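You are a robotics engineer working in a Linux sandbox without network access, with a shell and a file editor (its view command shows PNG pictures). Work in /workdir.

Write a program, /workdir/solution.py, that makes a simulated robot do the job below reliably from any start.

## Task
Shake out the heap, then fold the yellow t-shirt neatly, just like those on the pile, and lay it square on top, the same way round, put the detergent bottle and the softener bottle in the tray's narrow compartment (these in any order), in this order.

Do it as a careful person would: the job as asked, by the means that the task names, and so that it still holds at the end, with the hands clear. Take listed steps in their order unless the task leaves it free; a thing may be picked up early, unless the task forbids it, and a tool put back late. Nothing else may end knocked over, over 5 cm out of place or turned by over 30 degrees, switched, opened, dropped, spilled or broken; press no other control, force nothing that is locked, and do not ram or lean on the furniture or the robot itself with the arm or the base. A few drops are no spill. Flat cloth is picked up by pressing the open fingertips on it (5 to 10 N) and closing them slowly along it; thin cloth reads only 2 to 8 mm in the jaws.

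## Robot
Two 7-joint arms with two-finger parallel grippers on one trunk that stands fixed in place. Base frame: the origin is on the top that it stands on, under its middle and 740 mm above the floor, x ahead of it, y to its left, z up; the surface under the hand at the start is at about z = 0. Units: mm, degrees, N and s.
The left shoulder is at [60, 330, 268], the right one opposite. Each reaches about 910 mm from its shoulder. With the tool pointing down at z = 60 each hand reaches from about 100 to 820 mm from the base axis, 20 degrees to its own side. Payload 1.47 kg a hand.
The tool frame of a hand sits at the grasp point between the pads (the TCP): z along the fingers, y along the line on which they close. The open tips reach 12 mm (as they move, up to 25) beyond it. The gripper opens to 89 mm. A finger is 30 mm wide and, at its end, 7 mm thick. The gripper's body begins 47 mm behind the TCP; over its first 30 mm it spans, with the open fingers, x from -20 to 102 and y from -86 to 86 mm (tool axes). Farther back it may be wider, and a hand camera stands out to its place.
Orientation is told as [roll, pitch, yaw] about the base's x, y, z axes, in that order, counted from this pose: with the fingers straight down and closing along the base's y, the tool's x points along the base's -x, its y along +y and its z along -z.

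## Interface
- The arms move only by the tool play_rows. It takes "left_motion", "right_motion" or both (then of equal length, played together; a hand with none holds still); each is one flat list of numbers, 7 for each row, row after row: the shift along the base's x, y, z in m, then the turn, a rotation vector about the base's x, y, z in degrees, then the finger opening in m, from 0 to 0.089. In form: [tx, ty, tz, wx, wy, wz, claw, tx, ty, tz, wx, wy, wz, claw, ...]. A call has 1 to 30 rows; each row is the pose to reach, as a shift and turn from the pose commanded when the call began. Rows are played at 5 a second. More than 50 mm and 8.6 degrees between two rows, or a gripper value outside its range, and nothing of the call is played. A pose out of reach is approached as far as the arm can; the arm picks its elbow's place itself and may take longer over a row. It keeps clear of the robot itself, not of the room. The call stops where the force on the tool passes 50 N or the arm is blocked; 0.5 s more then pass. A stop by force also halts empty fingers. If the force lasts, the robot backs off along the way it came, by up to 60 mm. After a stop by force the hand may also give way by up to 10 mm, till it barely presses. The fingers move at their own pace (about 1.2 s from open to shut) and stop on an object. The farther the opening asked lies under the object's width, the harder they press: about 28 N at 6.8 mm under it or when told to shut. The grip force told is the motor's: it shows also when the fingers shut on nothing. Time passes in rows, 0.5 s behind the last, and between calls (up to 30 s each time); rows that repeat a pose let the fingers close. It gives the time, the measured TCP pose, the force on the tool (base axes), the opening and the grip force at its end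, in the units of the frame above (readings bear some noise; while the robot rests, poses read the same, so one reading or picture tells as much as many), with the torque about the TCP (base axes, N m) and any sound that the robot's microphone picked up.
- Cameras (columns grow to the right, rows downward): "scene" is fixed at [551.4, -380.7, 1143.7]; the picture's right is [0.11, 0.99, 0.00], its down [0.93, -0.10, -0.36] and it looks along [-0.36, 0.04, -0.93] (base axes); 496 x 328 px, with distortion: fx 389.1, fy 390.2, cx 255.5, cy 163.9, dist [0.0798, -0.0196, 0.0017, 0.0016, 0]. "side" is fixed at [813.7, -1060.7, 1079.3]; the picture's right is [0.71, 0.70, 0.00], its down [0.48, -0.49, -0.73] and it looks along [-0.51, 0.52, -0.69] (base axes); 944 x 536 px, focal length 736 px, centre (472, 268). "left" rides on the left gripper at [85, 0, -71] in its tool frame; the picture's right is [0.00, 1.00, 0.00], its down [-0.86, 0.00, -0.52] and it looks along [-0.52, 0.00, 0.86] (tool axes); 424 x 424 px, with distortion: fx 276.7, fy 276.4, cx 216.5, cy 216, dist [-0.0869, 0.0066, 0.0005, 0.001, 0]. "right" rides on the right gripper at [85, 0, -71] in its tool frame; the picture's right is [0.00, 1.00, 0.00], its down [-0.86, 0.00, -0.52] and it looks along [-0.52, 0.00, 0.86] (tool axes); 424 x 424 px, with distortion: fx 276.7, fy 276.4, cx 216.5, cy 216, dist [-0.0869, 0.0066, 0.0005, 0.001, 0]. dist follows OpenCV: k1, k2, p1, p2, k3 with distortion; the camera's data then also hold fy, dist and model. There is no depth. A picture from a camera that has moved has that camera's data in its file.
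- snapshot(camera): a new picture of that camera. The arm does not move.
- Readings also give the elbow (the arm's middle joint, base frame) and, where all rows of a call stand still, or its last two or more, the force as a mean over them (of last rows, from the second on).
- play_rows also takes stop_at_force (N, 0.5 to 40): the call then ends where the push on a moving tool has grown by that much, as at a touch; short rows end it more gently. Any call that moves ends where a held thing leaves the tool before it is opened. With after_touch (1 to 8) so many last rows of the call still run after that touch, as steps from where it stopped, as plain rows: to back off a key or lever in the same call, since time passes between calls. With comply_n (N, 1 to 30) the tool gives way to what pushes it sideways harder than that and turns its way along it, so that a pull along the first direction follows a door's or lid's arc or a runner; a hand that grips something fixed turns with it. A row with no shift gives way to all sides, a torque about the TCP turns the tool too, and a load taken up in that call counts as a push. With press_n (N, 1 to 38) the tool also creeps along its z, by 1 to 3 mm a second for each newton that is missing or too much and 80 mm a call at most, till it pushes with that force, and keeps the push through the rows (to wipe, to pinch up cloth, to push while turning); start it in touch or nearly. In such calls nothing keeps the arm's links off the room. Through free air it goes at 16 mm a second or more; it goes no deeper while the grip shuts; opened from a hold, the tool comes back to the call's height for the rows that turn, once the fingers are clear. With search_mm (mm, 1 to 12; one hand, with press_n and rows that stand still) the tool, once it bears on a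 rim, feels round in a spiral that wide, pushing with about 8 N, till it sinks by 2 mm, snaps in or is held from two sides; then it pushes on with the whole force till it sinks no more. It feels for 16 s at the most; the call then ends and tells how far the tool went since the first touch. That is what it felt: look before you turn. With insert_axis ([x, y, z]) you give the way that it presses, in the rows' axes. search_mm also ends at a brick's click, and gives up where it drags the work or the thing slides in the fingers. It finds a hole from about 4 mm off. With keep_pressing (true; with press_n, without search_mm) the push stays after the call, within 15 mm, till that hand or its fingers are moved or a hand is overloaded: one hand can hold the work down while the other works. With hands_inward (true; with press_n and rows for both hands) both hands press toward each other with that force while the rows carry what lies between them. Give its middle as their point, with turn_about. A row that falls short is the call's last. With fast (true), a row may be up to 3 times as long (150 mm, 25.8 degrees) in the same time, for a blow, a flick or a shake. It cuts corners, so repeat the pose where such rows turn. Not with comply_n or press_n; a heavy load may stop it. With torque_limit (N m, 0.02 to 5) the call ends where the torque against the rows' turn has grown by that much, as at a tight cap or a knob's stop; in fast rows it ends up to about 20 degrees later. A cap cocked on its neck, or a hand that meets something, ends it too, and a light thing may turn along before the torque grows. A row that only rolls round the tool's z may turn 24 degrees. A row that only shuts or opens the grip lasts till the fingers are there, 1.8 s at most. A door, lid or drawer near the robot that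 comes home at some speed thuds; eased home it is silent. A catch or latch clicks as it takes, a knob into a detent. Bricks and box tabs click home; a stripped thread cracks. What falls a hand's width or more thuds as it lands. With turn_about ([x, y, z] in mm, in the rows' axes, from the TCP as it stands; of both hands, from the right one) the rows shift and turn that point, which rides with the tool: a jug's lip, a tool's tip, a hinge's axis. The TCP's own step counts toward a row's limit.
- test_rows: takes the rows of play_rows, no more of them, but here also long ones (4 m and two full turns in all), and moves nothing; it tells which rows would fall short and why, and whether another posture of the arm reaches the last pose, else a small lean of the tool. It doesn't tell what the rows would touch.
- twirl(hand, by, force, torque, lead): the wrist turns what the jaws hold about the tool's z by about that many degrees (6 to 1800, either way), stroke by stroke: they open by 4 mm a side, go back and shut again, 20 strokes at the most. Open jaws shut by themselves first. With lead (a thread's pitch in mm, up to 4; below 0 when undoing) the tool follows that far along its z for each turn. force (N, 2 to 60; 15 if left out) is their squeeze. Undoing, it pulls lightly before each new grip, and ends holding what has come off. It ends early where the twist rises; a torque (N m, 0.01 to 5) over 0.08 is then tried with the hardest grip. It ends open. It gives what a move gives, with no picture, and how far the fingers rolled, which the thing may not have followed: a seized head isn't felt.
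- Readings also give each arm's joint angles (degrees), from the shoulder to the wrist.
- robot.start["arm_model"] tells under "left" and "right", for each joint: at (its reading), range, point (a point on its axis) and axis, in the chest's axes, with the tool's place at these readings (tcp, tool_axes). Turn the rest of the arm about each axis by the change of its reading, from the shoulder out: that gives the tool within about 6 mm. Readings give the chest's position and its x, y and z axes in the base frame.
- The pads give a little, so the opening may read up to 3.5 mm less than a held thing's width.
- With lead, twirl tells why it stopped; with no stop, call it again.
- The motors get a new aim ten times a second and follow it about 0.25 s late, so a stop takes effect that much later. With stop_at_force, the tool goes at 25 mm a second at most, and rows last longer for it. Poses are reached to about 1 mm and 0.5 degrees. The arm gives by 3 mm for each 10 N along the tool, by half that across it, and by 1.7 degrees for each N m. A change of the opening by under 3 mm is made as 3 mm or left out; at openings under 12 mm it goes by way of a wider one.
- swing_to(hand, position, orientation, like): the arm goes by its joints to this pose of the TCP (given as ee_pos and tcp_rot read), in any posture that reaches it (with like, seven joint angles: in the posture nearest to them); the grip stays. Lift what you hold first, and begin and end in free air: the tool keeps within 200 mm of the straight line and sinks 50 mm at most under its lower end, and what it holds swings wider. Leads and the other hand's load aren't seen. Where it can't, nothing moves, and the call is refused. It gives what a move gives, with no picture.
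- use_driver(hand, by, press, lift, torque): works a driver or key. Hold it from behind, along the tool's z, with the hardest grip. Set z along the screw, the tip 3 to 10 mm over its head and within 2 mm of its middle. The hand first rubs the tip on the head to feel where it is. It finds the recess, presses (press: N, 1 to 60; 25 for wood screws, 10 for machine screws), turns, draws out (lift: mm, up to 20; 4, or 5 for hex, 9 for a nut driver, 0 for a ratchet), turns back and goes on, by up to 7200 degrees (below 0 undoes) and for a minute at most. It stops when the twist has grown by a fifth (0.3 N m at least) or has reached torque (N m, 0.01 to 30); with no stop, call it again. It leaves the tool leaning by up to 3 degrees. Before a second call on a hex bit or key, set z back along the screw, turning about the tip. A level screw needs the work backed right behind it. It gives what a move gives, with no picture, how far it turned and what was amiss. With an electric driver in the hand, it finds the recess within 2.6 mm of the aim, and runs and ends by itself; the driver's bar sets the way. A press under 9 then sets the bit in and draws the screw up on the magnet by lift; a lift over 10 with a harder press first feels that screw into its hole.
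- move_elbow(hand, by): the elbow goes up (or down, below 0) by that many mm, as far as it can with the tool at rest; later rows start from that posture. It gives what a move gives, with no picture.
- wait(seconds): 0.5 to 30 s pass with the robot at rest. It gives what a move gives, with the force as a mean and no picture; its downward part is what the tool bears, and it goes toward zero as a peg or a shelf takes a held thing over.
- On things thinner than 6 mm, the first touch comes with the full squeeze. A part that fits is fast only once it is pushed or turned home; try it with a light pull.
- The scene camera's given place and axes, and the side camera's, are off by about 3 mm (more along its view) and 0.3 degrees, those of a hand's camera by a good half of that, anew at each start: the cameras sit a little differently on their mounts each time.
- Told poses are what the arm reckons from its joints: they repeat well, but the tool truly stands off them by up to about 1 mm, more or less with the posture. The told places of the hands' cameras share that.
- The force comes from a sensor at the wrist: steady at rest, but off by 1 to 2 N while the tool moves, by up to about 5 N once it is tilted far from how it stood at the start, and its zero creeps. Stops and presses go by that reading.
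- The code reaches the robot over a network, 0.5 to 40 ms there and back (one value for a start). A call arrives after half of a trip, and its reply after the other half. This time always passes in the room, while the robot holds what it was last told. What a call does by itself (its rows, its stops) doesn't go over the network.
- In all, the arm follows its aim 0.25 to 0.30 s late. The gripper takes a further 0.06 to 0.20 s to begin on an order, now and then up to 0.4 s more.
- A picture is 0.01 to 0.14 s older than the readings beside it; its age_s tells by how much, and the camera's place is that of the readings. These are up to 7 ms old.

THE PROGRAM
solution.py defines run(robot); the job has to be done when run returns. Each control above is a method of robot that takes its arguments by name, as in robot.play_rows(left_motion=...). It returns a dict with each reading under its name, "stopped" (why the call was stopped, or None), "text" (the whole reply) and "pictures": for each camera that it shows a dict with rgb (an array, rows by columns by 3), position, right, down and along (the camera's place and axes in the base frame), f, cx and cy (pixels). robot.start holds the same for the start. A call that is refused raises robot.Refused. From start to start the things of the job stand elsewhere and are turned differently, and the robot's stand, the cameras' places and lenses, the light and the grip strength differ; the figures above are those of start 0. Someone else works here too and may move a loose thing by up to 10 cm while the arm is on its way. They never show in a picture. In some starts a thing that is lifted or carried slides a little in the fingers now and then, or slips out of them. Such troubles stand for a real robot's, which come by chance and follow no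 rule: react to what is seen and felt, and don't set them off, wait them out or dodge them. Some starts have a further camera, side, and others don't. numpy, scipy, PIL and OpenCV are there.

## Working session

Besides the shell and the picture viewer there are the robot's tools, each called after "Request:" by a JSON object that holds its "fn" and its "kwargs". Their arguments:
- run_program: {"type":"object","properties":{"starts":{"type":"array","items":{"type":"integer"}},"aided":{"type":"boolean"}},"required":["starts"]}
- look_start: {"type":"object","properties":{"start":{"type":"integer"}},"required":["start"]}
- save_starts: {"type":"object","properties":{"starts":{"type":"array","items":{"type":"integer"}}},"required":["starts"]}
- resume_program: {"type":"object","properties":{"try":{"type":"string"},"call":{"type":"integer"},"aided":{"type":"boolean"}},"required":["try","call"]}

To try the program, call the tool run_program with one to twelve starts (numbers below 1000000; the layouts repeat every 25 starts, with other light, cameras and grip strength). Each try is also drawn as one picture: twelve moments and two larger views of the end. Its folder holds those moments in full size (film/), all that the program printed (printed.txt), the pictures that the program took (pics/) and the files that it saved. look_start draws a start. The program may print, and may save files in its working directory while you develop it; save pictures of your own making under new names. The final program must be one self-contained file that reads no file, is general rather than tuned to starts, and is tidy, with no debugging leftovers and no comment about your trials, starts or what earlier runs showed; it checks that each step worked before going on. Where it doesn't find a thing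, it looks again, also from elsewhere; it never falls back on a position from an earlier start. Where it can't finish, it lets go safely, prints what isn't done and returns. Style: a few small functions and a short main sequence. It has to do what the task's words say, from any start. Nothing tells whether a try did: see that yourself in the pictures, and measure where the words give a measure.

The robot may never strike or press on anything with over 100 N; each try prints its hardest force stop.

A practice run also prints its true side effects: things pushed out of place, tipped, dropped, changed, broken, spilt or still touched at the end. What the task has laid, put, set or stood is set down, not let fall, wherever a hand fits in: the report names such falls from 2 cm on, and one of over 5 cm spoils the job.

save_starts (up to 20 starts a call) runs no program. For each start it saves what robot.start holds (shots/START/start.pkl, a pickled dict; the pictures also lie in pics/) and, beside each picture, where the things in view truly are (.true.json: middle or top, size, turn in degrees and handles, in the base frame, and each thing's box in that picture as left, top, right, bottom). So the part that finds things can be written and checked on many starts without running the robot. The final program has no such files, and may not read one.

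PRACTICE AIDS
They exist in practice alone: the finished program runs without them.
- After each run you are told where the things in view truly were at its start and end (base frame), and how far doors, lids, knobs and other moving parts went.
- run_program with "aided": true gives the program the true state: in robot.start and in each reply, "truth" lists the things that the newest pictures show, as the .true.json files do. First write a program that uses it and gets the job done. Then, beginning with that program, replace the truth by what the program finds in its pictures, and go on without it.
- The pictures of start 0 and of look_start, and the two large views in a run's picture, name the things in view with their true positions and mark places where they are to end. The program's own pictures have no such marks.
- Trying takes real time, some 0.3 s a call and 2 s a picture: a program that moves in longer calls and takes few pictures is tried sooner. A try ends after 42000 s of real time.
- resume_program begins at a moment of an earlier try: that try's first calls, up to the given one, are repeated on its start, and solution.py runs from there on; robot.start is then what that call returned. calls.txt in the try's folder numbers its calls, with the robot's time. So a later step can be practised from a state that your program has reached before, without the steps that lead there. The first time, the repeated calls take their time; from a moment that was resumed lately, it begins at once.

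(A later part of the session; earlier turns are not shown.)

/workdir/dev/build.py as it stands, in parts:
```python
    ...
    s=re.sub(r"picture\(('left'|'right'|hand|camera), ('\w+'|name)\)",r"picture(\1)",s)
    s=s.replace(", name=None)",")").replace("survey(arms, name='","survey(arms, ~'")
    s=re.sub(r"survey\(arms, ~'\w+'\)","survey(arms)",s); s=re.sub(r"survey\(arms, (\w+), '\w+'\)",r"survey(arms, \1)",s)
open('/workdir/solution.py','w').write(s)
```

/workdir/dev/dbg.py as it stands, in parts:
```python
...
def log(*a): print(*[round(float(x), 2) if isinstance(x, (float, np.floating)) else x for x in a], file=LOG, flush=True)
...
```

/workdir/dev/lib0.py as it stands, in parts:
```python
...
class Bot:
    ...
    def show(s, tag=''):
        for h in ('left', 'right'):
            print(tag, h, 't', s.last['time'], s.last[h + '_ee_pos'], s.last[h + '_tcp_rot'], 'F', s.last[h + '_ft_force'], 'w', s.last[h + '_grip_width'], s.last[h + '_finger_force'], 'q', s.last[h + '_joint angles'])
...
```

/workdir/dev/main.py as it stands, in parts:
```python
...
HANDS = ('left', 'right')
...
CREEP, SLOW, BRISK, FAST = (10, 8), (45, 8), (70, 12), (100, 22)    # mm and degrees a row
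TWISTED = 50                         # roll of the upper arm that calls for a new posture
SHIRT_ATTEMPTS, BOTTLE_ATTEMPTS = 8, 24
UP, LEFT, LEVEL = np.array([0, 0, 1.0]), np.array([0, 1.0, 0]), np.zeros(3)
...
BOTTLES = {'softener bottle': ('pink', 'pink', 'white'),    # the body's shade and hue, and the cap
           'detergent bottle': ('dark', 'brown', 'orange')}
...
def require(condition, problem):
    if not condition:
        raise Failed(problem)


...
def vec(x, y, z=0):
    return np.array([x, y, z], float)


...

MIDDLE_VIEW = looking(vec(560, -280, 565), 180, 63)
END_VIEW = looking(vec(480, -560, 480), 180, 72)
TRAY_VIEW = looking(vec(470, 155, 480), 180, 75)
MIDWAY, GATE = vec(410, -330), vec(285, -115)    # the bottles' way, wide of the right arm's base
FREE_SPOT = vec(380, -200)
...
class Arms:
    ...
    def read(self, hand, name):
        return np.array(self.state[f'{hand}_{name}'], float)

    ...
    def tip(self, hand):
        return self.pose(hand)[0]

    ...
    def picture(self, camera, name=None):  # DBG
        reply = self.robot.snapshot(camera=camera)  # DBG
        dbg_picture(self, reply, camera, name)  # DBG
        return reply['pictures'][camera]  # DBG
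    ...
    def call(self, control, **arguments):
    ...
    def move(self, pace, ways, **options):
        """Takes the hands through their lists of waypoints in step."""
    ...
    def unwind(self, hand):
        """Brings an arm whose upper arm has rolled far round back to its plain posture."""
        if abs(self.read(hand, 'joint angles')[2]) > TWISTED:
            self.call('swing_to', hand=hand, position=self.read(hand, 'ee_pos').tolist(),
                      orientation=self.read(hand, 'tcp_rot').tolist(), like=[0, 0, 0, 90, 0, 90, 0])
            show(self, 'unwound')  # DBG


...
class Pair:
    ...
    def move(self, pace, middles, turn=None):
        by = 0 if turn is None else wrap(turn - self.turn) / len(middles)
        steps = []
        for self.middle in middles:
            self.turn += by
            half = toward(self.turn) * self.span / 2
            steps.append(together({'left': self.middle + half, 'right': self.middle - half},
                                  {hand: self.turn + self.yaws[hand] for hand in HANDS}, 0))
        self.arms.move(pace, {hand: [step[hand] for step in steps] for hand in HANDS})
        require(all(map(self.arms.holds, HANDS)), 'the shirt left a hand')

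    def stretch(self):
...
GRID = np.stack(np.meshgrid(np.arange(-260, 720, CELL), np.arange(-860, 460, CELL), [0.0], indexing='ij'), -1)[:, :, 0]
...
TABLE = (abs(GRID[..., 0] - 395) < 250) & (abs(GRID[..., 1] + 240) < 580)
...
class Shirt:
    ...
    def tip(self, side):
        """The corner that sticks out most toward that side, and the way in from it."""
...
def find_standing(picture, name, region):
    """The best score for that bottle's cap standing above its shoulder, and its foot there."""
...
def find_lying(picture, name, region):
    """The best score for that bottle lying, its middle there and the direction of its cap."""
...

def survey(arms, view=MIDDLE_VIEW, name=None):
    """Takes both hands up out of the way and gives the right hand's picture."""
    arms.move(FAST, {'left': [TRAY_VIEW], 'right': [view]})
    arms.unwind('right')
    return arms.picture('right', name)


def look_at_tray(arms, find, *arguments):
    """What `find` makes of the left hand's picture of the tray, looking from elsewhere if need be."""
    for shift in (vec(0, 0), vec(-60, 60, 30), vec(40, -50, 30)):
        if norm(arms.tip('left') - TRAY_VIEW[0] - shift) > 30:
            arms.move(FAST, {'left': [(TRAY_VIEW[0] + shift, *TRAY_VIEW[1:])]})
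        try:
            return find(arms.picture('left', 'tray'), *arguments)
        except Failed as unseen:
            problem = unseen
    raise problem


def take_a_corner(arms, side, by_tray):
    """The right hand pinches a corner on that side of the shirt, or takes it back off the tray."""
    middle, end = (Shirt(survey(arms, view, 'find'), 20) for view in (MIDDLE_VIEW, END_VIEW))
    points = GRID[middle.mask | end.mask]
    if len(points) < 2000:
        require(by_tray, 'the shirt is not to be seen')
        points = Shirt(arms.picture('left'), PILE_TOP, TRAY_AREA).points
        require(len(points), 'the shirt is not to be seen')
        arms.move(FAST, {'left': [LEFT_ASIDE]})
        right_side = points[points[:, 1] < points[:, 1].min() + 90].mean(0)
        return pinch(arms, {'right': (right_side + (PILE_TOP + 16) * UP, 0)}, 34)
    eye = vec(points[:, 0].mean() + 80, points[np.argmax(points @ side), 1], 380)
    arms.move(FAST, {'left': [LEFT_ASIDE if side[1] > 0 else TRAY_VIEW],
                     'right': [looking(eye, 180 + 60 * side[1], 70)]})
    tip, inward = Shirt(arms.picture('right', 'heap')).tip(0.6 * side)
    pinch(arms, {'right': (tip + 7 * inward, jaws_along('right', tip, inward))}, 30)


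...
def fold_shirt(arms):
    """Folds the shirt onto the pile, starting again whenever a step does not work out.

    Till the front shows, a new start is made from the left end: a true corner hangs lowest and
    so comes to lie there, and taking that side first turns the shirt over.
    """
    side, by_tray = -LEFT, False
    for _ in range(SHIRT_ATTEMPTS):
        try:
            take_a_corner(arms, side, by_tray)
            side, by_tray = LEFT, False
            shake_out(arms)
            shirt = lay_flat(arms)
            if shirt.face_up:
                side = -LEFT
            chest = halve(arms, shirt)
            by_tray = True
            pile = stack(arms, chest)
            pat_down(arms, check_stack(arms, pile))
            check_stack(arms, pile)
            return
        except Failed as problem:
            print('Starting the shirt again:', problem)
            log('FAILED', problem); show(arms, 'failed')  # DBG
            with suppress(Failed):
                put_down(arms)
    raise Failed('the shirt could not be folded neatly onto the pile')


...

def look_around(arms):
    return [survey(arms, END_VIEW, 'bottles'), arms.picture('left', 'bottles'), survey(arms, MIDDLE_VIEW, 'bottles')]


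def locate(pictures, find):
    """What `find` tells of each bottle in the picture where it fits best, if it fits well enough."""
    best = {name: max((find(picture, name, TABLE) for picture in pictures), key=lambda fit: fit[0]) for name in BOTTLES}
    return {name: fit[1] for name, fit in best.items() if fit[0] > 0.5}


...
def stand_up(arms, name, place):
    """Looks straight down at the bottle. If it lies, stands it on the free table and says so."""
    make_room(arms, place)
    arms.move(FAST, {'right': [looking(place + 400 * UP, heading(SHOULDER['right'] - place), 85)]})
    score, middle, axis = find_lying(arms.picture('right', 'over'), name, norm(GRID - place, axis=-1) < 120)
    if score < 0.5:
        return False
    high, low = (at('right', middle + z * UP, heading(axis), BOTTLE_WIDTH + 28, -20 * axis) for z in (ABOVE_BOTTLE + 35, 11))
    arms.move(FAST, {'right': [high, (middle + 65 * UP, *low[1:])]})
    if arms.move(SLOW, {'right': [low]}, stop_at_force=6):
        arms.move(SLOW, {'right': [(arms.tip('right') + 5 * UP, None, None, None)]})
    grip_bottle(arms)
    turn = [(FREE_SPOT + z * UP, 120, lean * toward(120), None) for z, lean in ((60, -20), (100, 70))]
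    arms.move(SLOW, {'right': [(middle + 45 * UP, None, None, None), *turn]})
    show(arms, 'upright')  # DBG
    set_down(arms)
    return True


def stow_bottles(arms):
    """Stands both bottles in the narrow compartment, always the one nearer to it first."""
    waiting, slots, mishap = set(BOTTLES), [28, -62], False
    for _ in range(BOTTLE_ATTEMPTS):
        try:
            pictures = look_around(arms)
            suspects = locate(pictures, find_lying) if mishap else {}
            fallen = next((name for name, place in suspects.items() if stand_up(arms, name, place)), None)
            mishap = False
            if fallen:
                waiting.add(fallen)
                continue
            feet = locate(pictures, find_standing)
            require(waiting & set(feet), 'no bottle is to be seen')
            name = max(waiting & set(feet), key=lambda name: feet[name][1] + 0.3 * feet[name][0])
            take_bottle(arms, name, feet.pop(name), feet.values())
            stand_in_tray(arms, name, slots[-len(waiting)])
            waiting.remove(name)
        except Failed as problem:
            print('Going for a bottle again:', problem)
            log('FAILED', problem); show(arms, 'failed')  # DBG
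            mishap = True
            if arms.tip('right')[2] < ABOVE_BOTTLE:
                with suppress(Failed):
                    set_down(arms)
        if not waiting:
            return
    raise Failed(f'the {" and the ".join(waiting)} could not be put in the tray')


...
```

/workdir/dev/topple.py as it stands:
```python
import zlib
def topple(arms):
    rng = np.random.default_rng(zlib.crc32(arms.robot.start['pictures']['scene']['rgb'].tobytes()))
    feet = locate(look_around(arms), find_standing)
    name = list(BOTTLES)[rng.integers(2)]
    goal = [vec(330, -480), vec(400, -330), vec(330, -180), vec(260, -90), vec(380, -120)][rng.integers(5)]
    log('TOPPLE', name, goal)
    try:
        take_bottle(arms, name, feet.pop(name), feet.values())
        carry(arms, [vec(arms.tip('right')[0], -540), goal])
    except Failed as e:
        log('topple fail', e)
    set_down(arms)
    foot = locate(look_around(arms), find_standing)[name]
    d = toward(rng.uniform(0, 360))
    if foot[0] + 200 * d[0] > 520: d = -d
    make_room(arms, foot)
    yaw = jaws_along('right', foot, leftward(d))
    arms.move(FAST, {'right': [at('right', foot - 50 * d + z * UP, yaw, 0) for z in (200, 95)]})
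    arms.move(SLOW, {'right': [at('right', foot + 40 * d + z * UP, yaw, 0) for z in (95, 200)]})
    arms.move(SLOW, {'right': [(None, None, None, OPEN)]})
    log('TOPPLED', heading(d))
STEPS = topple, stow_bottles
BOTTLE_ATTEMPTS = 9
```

```bash
cd /workdir/dev; cp main.py main_029a.py; python3 - <<'E'
s=open('main.py').read()
def rep(a,b):
    global s
    assert s.count(a)==1,(s.count(a),a)
    s=s.replace(a,b)
rep("TWISTED = 50 ","TWISTED = 30 ")
rep('''        if abs(self.read(hand, 'joint angles')[2]) > TWISTED:
            self.call('swing_to', hand=hand, position=self.read(hand, 'ee_pos').tolist(),
                      orientation=self.read(hand, 'tcp_rot').tolist(), like=[0, 0, 0, 90, 0, 90, 0])
''','''        swivel, _, roll, *_ = self.read(hand, 'joint angles').tolist()
        if abs(roll) > TWISTED:
            show(self, 'wound')  # DBG
            self.call('swing_to', hand=hand, position=self.read(hand, 'ee_pos').tolist(),
                      orientation=self.read(hand, 'tcp_rot').tolist(), like=[swivel + roll, 0, 0, 90, 0, 90, 0])
''')
rep('''        require(all(map(self.arms.holds, HANDS)), 'the shirt left a hand')
''','''        log('short', *[round(norm(self.arms.tip(hand) - steps[-1][hand][0])) for hand in HANDS], self.middle)  # DBG
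        require(all(map(self.arms.holds, HANDS)), 'the shirt left a hand')
        require(all(norm(self.arms.tip(hand) - steps[-1][hand][0]) < 40 for hand in HANDS), 'a hand fell short')
''')
rep('''MIDWAY, GATE =''','''SHIFTS = vec(0, 0), vec(-60, 60, 30), vec(40, -50, 30)    # of the views, to look again from elsewhere
MIDWAY, GATE =''')
rep('''MIDDLE_VIEW = looking''','''def shifted(waypoint, shift):
    return waypoint[0] + shift, *waypoint[1:]


MIDDLE_VIEW = looking''')
rep('''def survey(arms, view=MIDDLE_VIEW, name=None):
    """Takes both hands up out of the way and gives the right hand's picture."""
    arms.move(FAST, {'left': [TRAY_VIEW], 'right': [view]})
    arms.unwind('right')
''','''def survey(arms, view=MIDDLE_VIEW, shift=SHIFTS[0], name=None):
    """Takes both hands up out of the way and gives the right hand's picture."""
    arms.move(FAST, {'left': [shifted(TRAY_VIEW, shift)], 'right': [shifted(view, shift)]})
    for hand in HANDS:
        with suppress(Failed):
            arms.unwind(hand)
''')
rep('''    for shift in (vec(0, 0), vec(-60, 60, 30), vec(40, -50, 30)):
        if norm(arms.tip('left') - TRAY_VIEW[0] - shift) > 30:
            arms.move(FAST, {'left': [(TRAY_VIEW[0] + shift, *TRAY_VIEW[1:])]})
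''','''    for shift in SHIFTS:
        if norm(arms.tip('left') - TRAY_VIEW[0] - shift) > 30:
            arms.move(FAST, {'left': [shifted(TRAY_VIEW, shift)]})
''')
rep("survey(arms, view, 'find')","survey(arms, view, name='find')")
rep("side, by_tray = LEFT, False","side, by_tray = vec(-0.5, 1), False")
rep('''def look_around(arms):
    return [survey(arms, END_VIEW, 'bottles'), arms.picture('left', 'bottles'), survey(arms, MIDDLE_VIEW, 'bottles')]


def locate(pictures, find):
    """What `find` tells of each bottle in the picture where it fits best, if it fits well enough."""
    best = {name: max((find(picture, name, TABLE) for picture in pictures), key=lambda fit: fit[0]) for name in BOTTLES}
    return {name: fit[1] for name, fit in best.items() if fit[0] > 0.5}
''','''def look_around(arms, shift):
    """Three pictures that cover the table, and the feet of the bottles that they show standing."""
    pictures = [survey(arms, END_VIEW, shift, name='bottles'), arms.picture('left', 'bottles'), survey(arms, MIDDLE_VIEW, shift, name='bottles')]
    best = {name: ranked(pictures, find_standing, name)[0] for name in BOTTLES}
    return pictures, {name: foot for name, (score, foot) in best.items() if score > 0.5}


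def ranked(pictures, find, name):
    """What `find` tells of that bottle in each picture, the best fit first."""
    return sorted((find(picture, name, TABLE) for picture in pictures), key=lambda fit: -fit[0])
''')
rep('''    score, middle, axis = find_lying(arms.picture('right', 'over'), name, norm(GRID - place, axis=-1) < 120)
    if score < 0.5:
        return False
''','''    picture, region = arms.picture('right', 'over'), norm(GRID - place, axis=-1) < 120
    score, middle, axis = find_lying(picture, name, region)
    if score < max(0.48, find_standing(picture, name, region)[0] - 0.3):
        return False
''')
rep('''def stow_bottles(arms):
    """Stands both bottles in the narrow compartment, always the one nearer to it first."""
    waiting, slots, mishap = set(BOTTLES), [28, -62], False
    for _ in range(BOTTLE_ATTEMPTS):
        try:
            pictures = look_around(arms)
            suspects = locate(pictures, find_lying) if mishap else {}
            fallen = next((name for name, place in suspects.items() if stand_up(arms, name, place)), None)
            mishap = False
            if fallen:
                waiting.add(fallen)
                continue
            feet = locate(pictures, find_standing)
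''','''def stand_up_fallen(arms, pictures, feet):
    """Looks wherever a bottle seems to lie, stands up the first that does and gives its name."""
    for name in BOTTLES:
        for score, place, _ in ranked(pictures, find_lying, name):
            if score > (0.45 if name in feet else 0.15) and stand_up(arms, name, place):
                return name
    return None


def stow_bottles(arms):
    """Stands both bottles in the narrow compartment, always the one nearer to it first."""
    waiting, slots, mishaps = set(BOTTLES), [28, -62], 0
    for _ in range(BOTTLE_ATTEMPTS):
        try:
            pictures, feet = look_around(arms, SHIFTS[mishaps // 2 % len(SHIFTS)])
            fallen = (mishaps or waiting - set(feet)) and stand_up_fallen(arms, pictures, feet)
            if fallen:
                waiting.add(fallen)
                continue
''')
rep('''            waiting.remove(name)
''','''            waiting.remove(name)
            mishaps = 0
''')
rep('''            mishap = True
''','''            mishaps += 1
''')
open('main.py','w').write(s)
b=open('build.py').read()
i=b.index('    s=s.replace(", name=None)"'); j=b.index("open('/workdir/solution.py'")
b=b[:i]+'''    s=re.sub(r", name=(None|'\\w+')\\)",")",s)\n'''+b[j:]
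open('build.py','w').write(b)
t=open('topple.py').read().replace("locate(look_around(arms), find_standing)","look_around(arms, LEVEL)[1]")
open('topple.py','w').write(t)
E
cat build.py; python3 build.py rel; diff rel_026.py ../solution.py; python3 -m pyflakes ../solution.py
```

```text
import sys,re
s=open('/workdir/dev/main.py').read()
if sys.argv[1]=='dev':
    s=s+'\n\n'+open('/workdir/dev/dbg.py').read()+''.join('\n'+open('/workdir/dev/'+f).read() for f in sys.argv[2:])
else:
    s=''.join(l.replace('#REL ','') for l in s.splitlines(True) if '# DBG' not in l)
    s=re.sub(r"picture\(('left'|'right'|hand|camera), ('\w+'|name)\)",r"picture(\1)",s)
    s=re.sub(r", name=(None|'\w+')\)",")",s)
open('/workdir/solution.py','w').write(s)
21,22c21,22
< TWISTED = 50                         # roll of the upper arm that calls for a new posture
< SHIRT_ATTEMPTS, BOTTLE_ATTEMPTS = 6, 24
---
> TWISTED = 30                         # roll of the upper arm that calls for a new posture
> SHIRT_ATTEMPTS, BOTTLE_ATTEMPTS = 8, 24
142a143,146
> def shifted(waypoint, shift):
>     return waypoint[0] + shift, *waypoint[1:]
> 
> 
145a150
> SHIFTS = vec(0, 0), vec(-60, 60, 30), vec(40, -50, 30)    # of the views, to look again from elsewhere
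180c185
<         return self.read(hand, 'grip_width') > self.grip[hand] + 1.3
---
>         return 1.3 < self.read(hand, 'grip_width') - self.grip[hand] < 15
230c235,236
<         if abs(self.read(hand, 'joint angles')[2]) > TWISTED:
---
>         swivel, _, roll, *_ = self.read(hand, 'joint angles').tolist()
>         if abs(roll) > TWISTED:
232c238
<                       orientation=self.read(hand, 'tcp_rot').tolist(), like=[0, 0, 0, 90, 0, 90, 0])
---
>                       orientation=self.read(hand, 'tcp_rot').tolist(), like=[swivel + roll, 0, 0, 90, 0, 90, 0])
267a274
>         require(all(norm(self.arms.tip(hand) - steps[-1][hand][0]) < 40 for hand in HANDS), 'a hand fell short')
461,462c468,470
<     parts = {54: 2.5 * (share(colours[cap], CAP_WIDTH) - share(colours[cap], 60)).clip(0),
<              33: share(colours[body], CAP_WIDTH), -44: share(colours[body], BOTTLE_WIDTH)}
---
>     solid = share(share(colours[body], 18) > 0.01, 18) > 0.99    # closes the gaps that highlights leave
>     parts = {54: (share(colours[cap], CAP_WIDTH) - share(colours[cap], 60)) / 0.7,
>              33: share(solid, CAP_WIDTH) / 0.7, -44: share(solid, BOTTLE_WIDTH)}
466c474
<         score = np.prod(fits, 0) * region
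---
>         score = np.prod(np.clip(fits, 0, 1), 0) * region
486c494,495
<         arms.play({hand: [(*arms.pose(hand)[:3], width) for width in widths] for hand in poses}, press_n=force)
---
>         with suppress(Failed):    # the fingers' opening tells whether they caught it
>             arms.play({hand: [(*arms.pose(hand)[:3], width) for width in widths] for hand in poses}, press_n=force)
521c530
<                 for goal in (middle + 40 * UP, vec(400, -250, middle[2] + 40), vec(380, -250, 40))]
---
>                 for goal in (middle + 40 * UP, vec(370, -250, middle[2] + 40), vec(355, -250, 40))]
529c538
< def survey(arms, view=MIDDLE_VIEW):
---
> def survey(arms, view=MIDDLE_VIEW, shift=SHIFTS[0]):
531,532c540,543
<     arms.move(FAST, {'left': [TRAY_VIEW], 'right': [view]})
<     arms.unwind('right')
---
>     arms.move(FAST, {'left': [shifted(TRAY_VIEW, shift)], 'right': [shifted(view, shift)]})
>     for hand in HANDS:
>         with suppress(Failed):
>             arms.unwind(hand)
538c549
<     for shift in (vec(0, 0), vec(-60, 60, 30), vec(40, -50, 30)):
---
>     for shift in SHIFTS:
540c551
<             arms.move(FAST, {'left': [(TRAY_VIEW[0] + shift, *TRAY_VIEW[1:])]})
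---
>             arms.move(FAST, {'left': [shifted(TRAY_VIEW, shift)]})
548,549c559,560
< def take_a_corner(arms, side, on_pile):
<     """The right hand pinches a corner on that side of the shirt, or takes it back off the pile."""
---
> def take_a_corner(arms, side, by_tray):
>     """The right hand pinches a corner on that side of the shirt, or takes it back off the tray."""
553c564
<         require(on_pile, 'the shirt is not to be seen')
---
>         require(by_tray, 'the shirt is not to be seen')
557c568,569
<         return pinch(arms, {'right': (points.mean(0) + vec(0, -40, PILE_TOP + 16), 0)}, 34)
---
>         right_side = points[points[:, 1] < points[:, 1].min() + 90].mean(0)
>         return pinch(arms, {'right': (right_side + (PILE_TOP + 16) * UP, 0)}, 34)
697c709,714
<     side, pile = -LEFT, None
---
>     """Folds the shirt onto the pile, starting again whenever a step does not work out.
> 
>     Till the front shows, a new start is made from the left end: a true corner hangs lowest and
>     so comes to lie there, and taking that side first turns the shirt over.
>     """
>     side, by_tray = -LEFT, False
700,701c717,718
<             take_a_corner(arms, side, pile is not None)
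<             side, pile = -LEFT, None
---
>             take_a_corner(arms, side, by_tray)
>             side, by_tray = vec(-0.5, 1), False
704,706c721,725
<             if not shirt.face_up:
<                 side = LEFT    # starting again from the other sleeve turns it over
<             pile = stack(arms, halve(arms, shirt))
---
>             if shirt.face_up:
>                 side = -LEFT
>             chest = halve(arms, shirt)
>             by_tray = True
>             pile = stack(arms, chest)
719,720c738,742
< def look_around(arms):
<     return [survey(arms, END_VIEW), arms.picture('left'), survey(arms, MIDDLE_VIEW)]
---
> def look_around(arms, shift):
>     """Three pictures that cover the table, and the feet of the bottles that they show standing."""
>     pictures = [survey(arms, END_VIEW, shift), arms.picture('left'), survey(arms, MIDDLE_VIEW, shift)]
>     best = {name: ranked(pictures, find_standing, name)[0] for name in BOTTLES}
>     return pictures, {name: foot for name, (score, foot) in best.items() if score > 0.5}
723,726c745,747
< def locate(pictures, find):
<     """What `find` tells of each bottle in the picture where it fits best, if it fits well enough."""
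<     best = {name: max((find(picture, name, TABLE) for picture in pictures), key=lambda fit: fit[0]) for name in BOTTLES}
<     return {name: fit[1] for name, fit in best.items() if fit[0] > 0.5}
---
> def ranked(pictures, find, name):
>     """What `find` tells of that bottle in each picture, the best fit first."""
>     return sorted((find(picture, name, TABLE) for picture in pictures), key=lambda fit: -fit[0])
794,795c815,817
<     score, middle, axis = find_lying(arms.picture('right'), name, norm(GRID - place, axis=-1) < 120)
<     if score < 0.5:
---
>     picture, region = arms.picture('right'), norm(GRID - place, axis=-1) < 120
>     score, middle, axis = find_lying(picture, name, region)
>     if score < max(0.48, find_standing(picture, name, region)[0] - 0.3):
807a830,838
> def stand_up_fallen(arms, pictures, feet):
>     """Looks wherever a bottle seems to lie, stands up the first that does and gives its name."""
>     for name in BOTTLES:
>         for score, place, _ in ranked(pictures, find_lying, name):
>             if score > (0.45 if name in feet else 0.15) and stand_up(arms, name, place):
>                 return name
>     return None
> 
> 
810c841
<     waiting, slots, mishap = set(BOTTLES), [28, -62], False
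---
>     waiting, slots, mishaps = set(BOTTLES), [28, -62], 0
813,816c844,845
<             pictures = look_around(arms)
<             suspects = locate(pictures, find_lying) if mishap else {}
<             fallen = next((name for name, place in suspects.items() if stand_up(arms, name, place)), None)
<             mishap = False
---
>             pictures, feet = look_around(arms, SHIFTS[mishaps // 2 % len(SHIFTS)])
>             fallen = (mishaps or waiting - set(feet)) and stand_up_fallen(arms, pictures, feet)
820d848
<             feet = locate(pictures, find_standing)
825a854
>             mishaps = 0
828c857
<             mishap = True
---
>             mishaps += 1
python3.13: No module named pyflakes
```

```bash
cd /workdir/dev; python3 build.py dev; timeout 500 python3 fake3.py 0 1 2>&1 | tail -30; grep -E "FAILED|short" /tmp/f/log.txt | head -30; python3 build.py dev topple.py
```

```text
start 0
call 28 ['shake:525', 'lay_flat:648'] ('right', 'elbow') 2 [ 266. -368.  459.] [ -53. -311.  543.] [-10. -33.  -0. 106.  -0. 120.  80.]
call 48 ['pinch:500', 'stack:693'] near 5 24 parts 5.0 4.0 [ 320. -155.  108.] [ 489. -158.  108.]
call 51 ['stack:696', 'fold_shirt:747'] near 5 22 parts 5.0 4.0 [320. -52. 255.] [489. -55. 255.]
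call 53 ['shake:525', 'stack:698'] near 0 21 parts 5.0 4.0 [275. 243. 386.] [440. 272. 386.]
call 55 ['stack:703', 'fold_shirt:747'] near 9 9 parts 5.0 4.0 [326. -43. 186.] [492. -14. 186.]
call 56 ['stack:703', 'fold_shirt:747'] near 0 11 parts 5.0 4.0 [323. -22. 209.] [488.   7. 209.]
call 58 ['let_go:534', 'stack:704'] near 3 17 parts 9.0 7.0 [296. 225. 234.] [458. 203. 213.]
swing {'hand': 'right', 'position': [413.1, -560.0, 391.7], 'orientation': [0.0, 13.0, -180.0], 'like': [-27.999999999999996, 0, 0, 90, 0, 90, 0]}
  time 170 calls 134
start 1
call 28 ['shake:525', 'lay_flat:648'] ('right', 'elbow') 0 [ 266. -368.  459.] [ -53. -312.  543.] [ -9. -33.  -1. 106.  -0. 120.  80.]
call 51 ['stack:696', 'fold_shirt:747'] near 5 24 parts 5.0 4.0 [322. -61. 255.] [486. -61. 255.]
call 58 ['let_go:534', 'stack:704'] near 0 24 parts 9.0 7.0 [312. 226. 130.] [473. 210. 129.]
swing {'hand': 'right', 'position': [413.2, -560.0, 391.7], 'orientation': [-0.0, 13.0, 180.0], 'like': [-27.200000000000003, 0, 0, 90, 0, 90, 0]}
  time 172 calls 134
short 0 0 [ 430. -270.  395.]
short 0 0 [ 215. -280.   22.]
short 0 0 [ 260. -255.  490.]
short 0 0 [ 190. -255.  450.]
short 0 0 [ 614. -255.   20.]
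short 0 0 [ 250. -240.  290.]
short 0 0 [ 490. -240.   14.]
short 0 0 [404.5  13.  390. ]
short 0 0 [355.8 273.8 387. ]
short 0 0 [409.2 -28.5 161. ]
short 0 0 [370.1 193.1  70. ]
short 0 0 [ 430. -270.  395.]
short 0 0 [ 215. -280.   22.]
short 0 0 [ 260. -255.  490.]
short 0 0 [ 190. -255.  450.]
short 0 0 [ 614. -255.   20.]
short 0 0 [ 250. -240.  290.]
short 0 0 [ 490. -240.   14.]
short 0 0 [404.1   6.2 390. ]
short 0 0 [397.7 302.4 387. ]
short 0 0 [365.6  -2.9 161. ]
short 0 0 [389.1 220.8  70. ]
```

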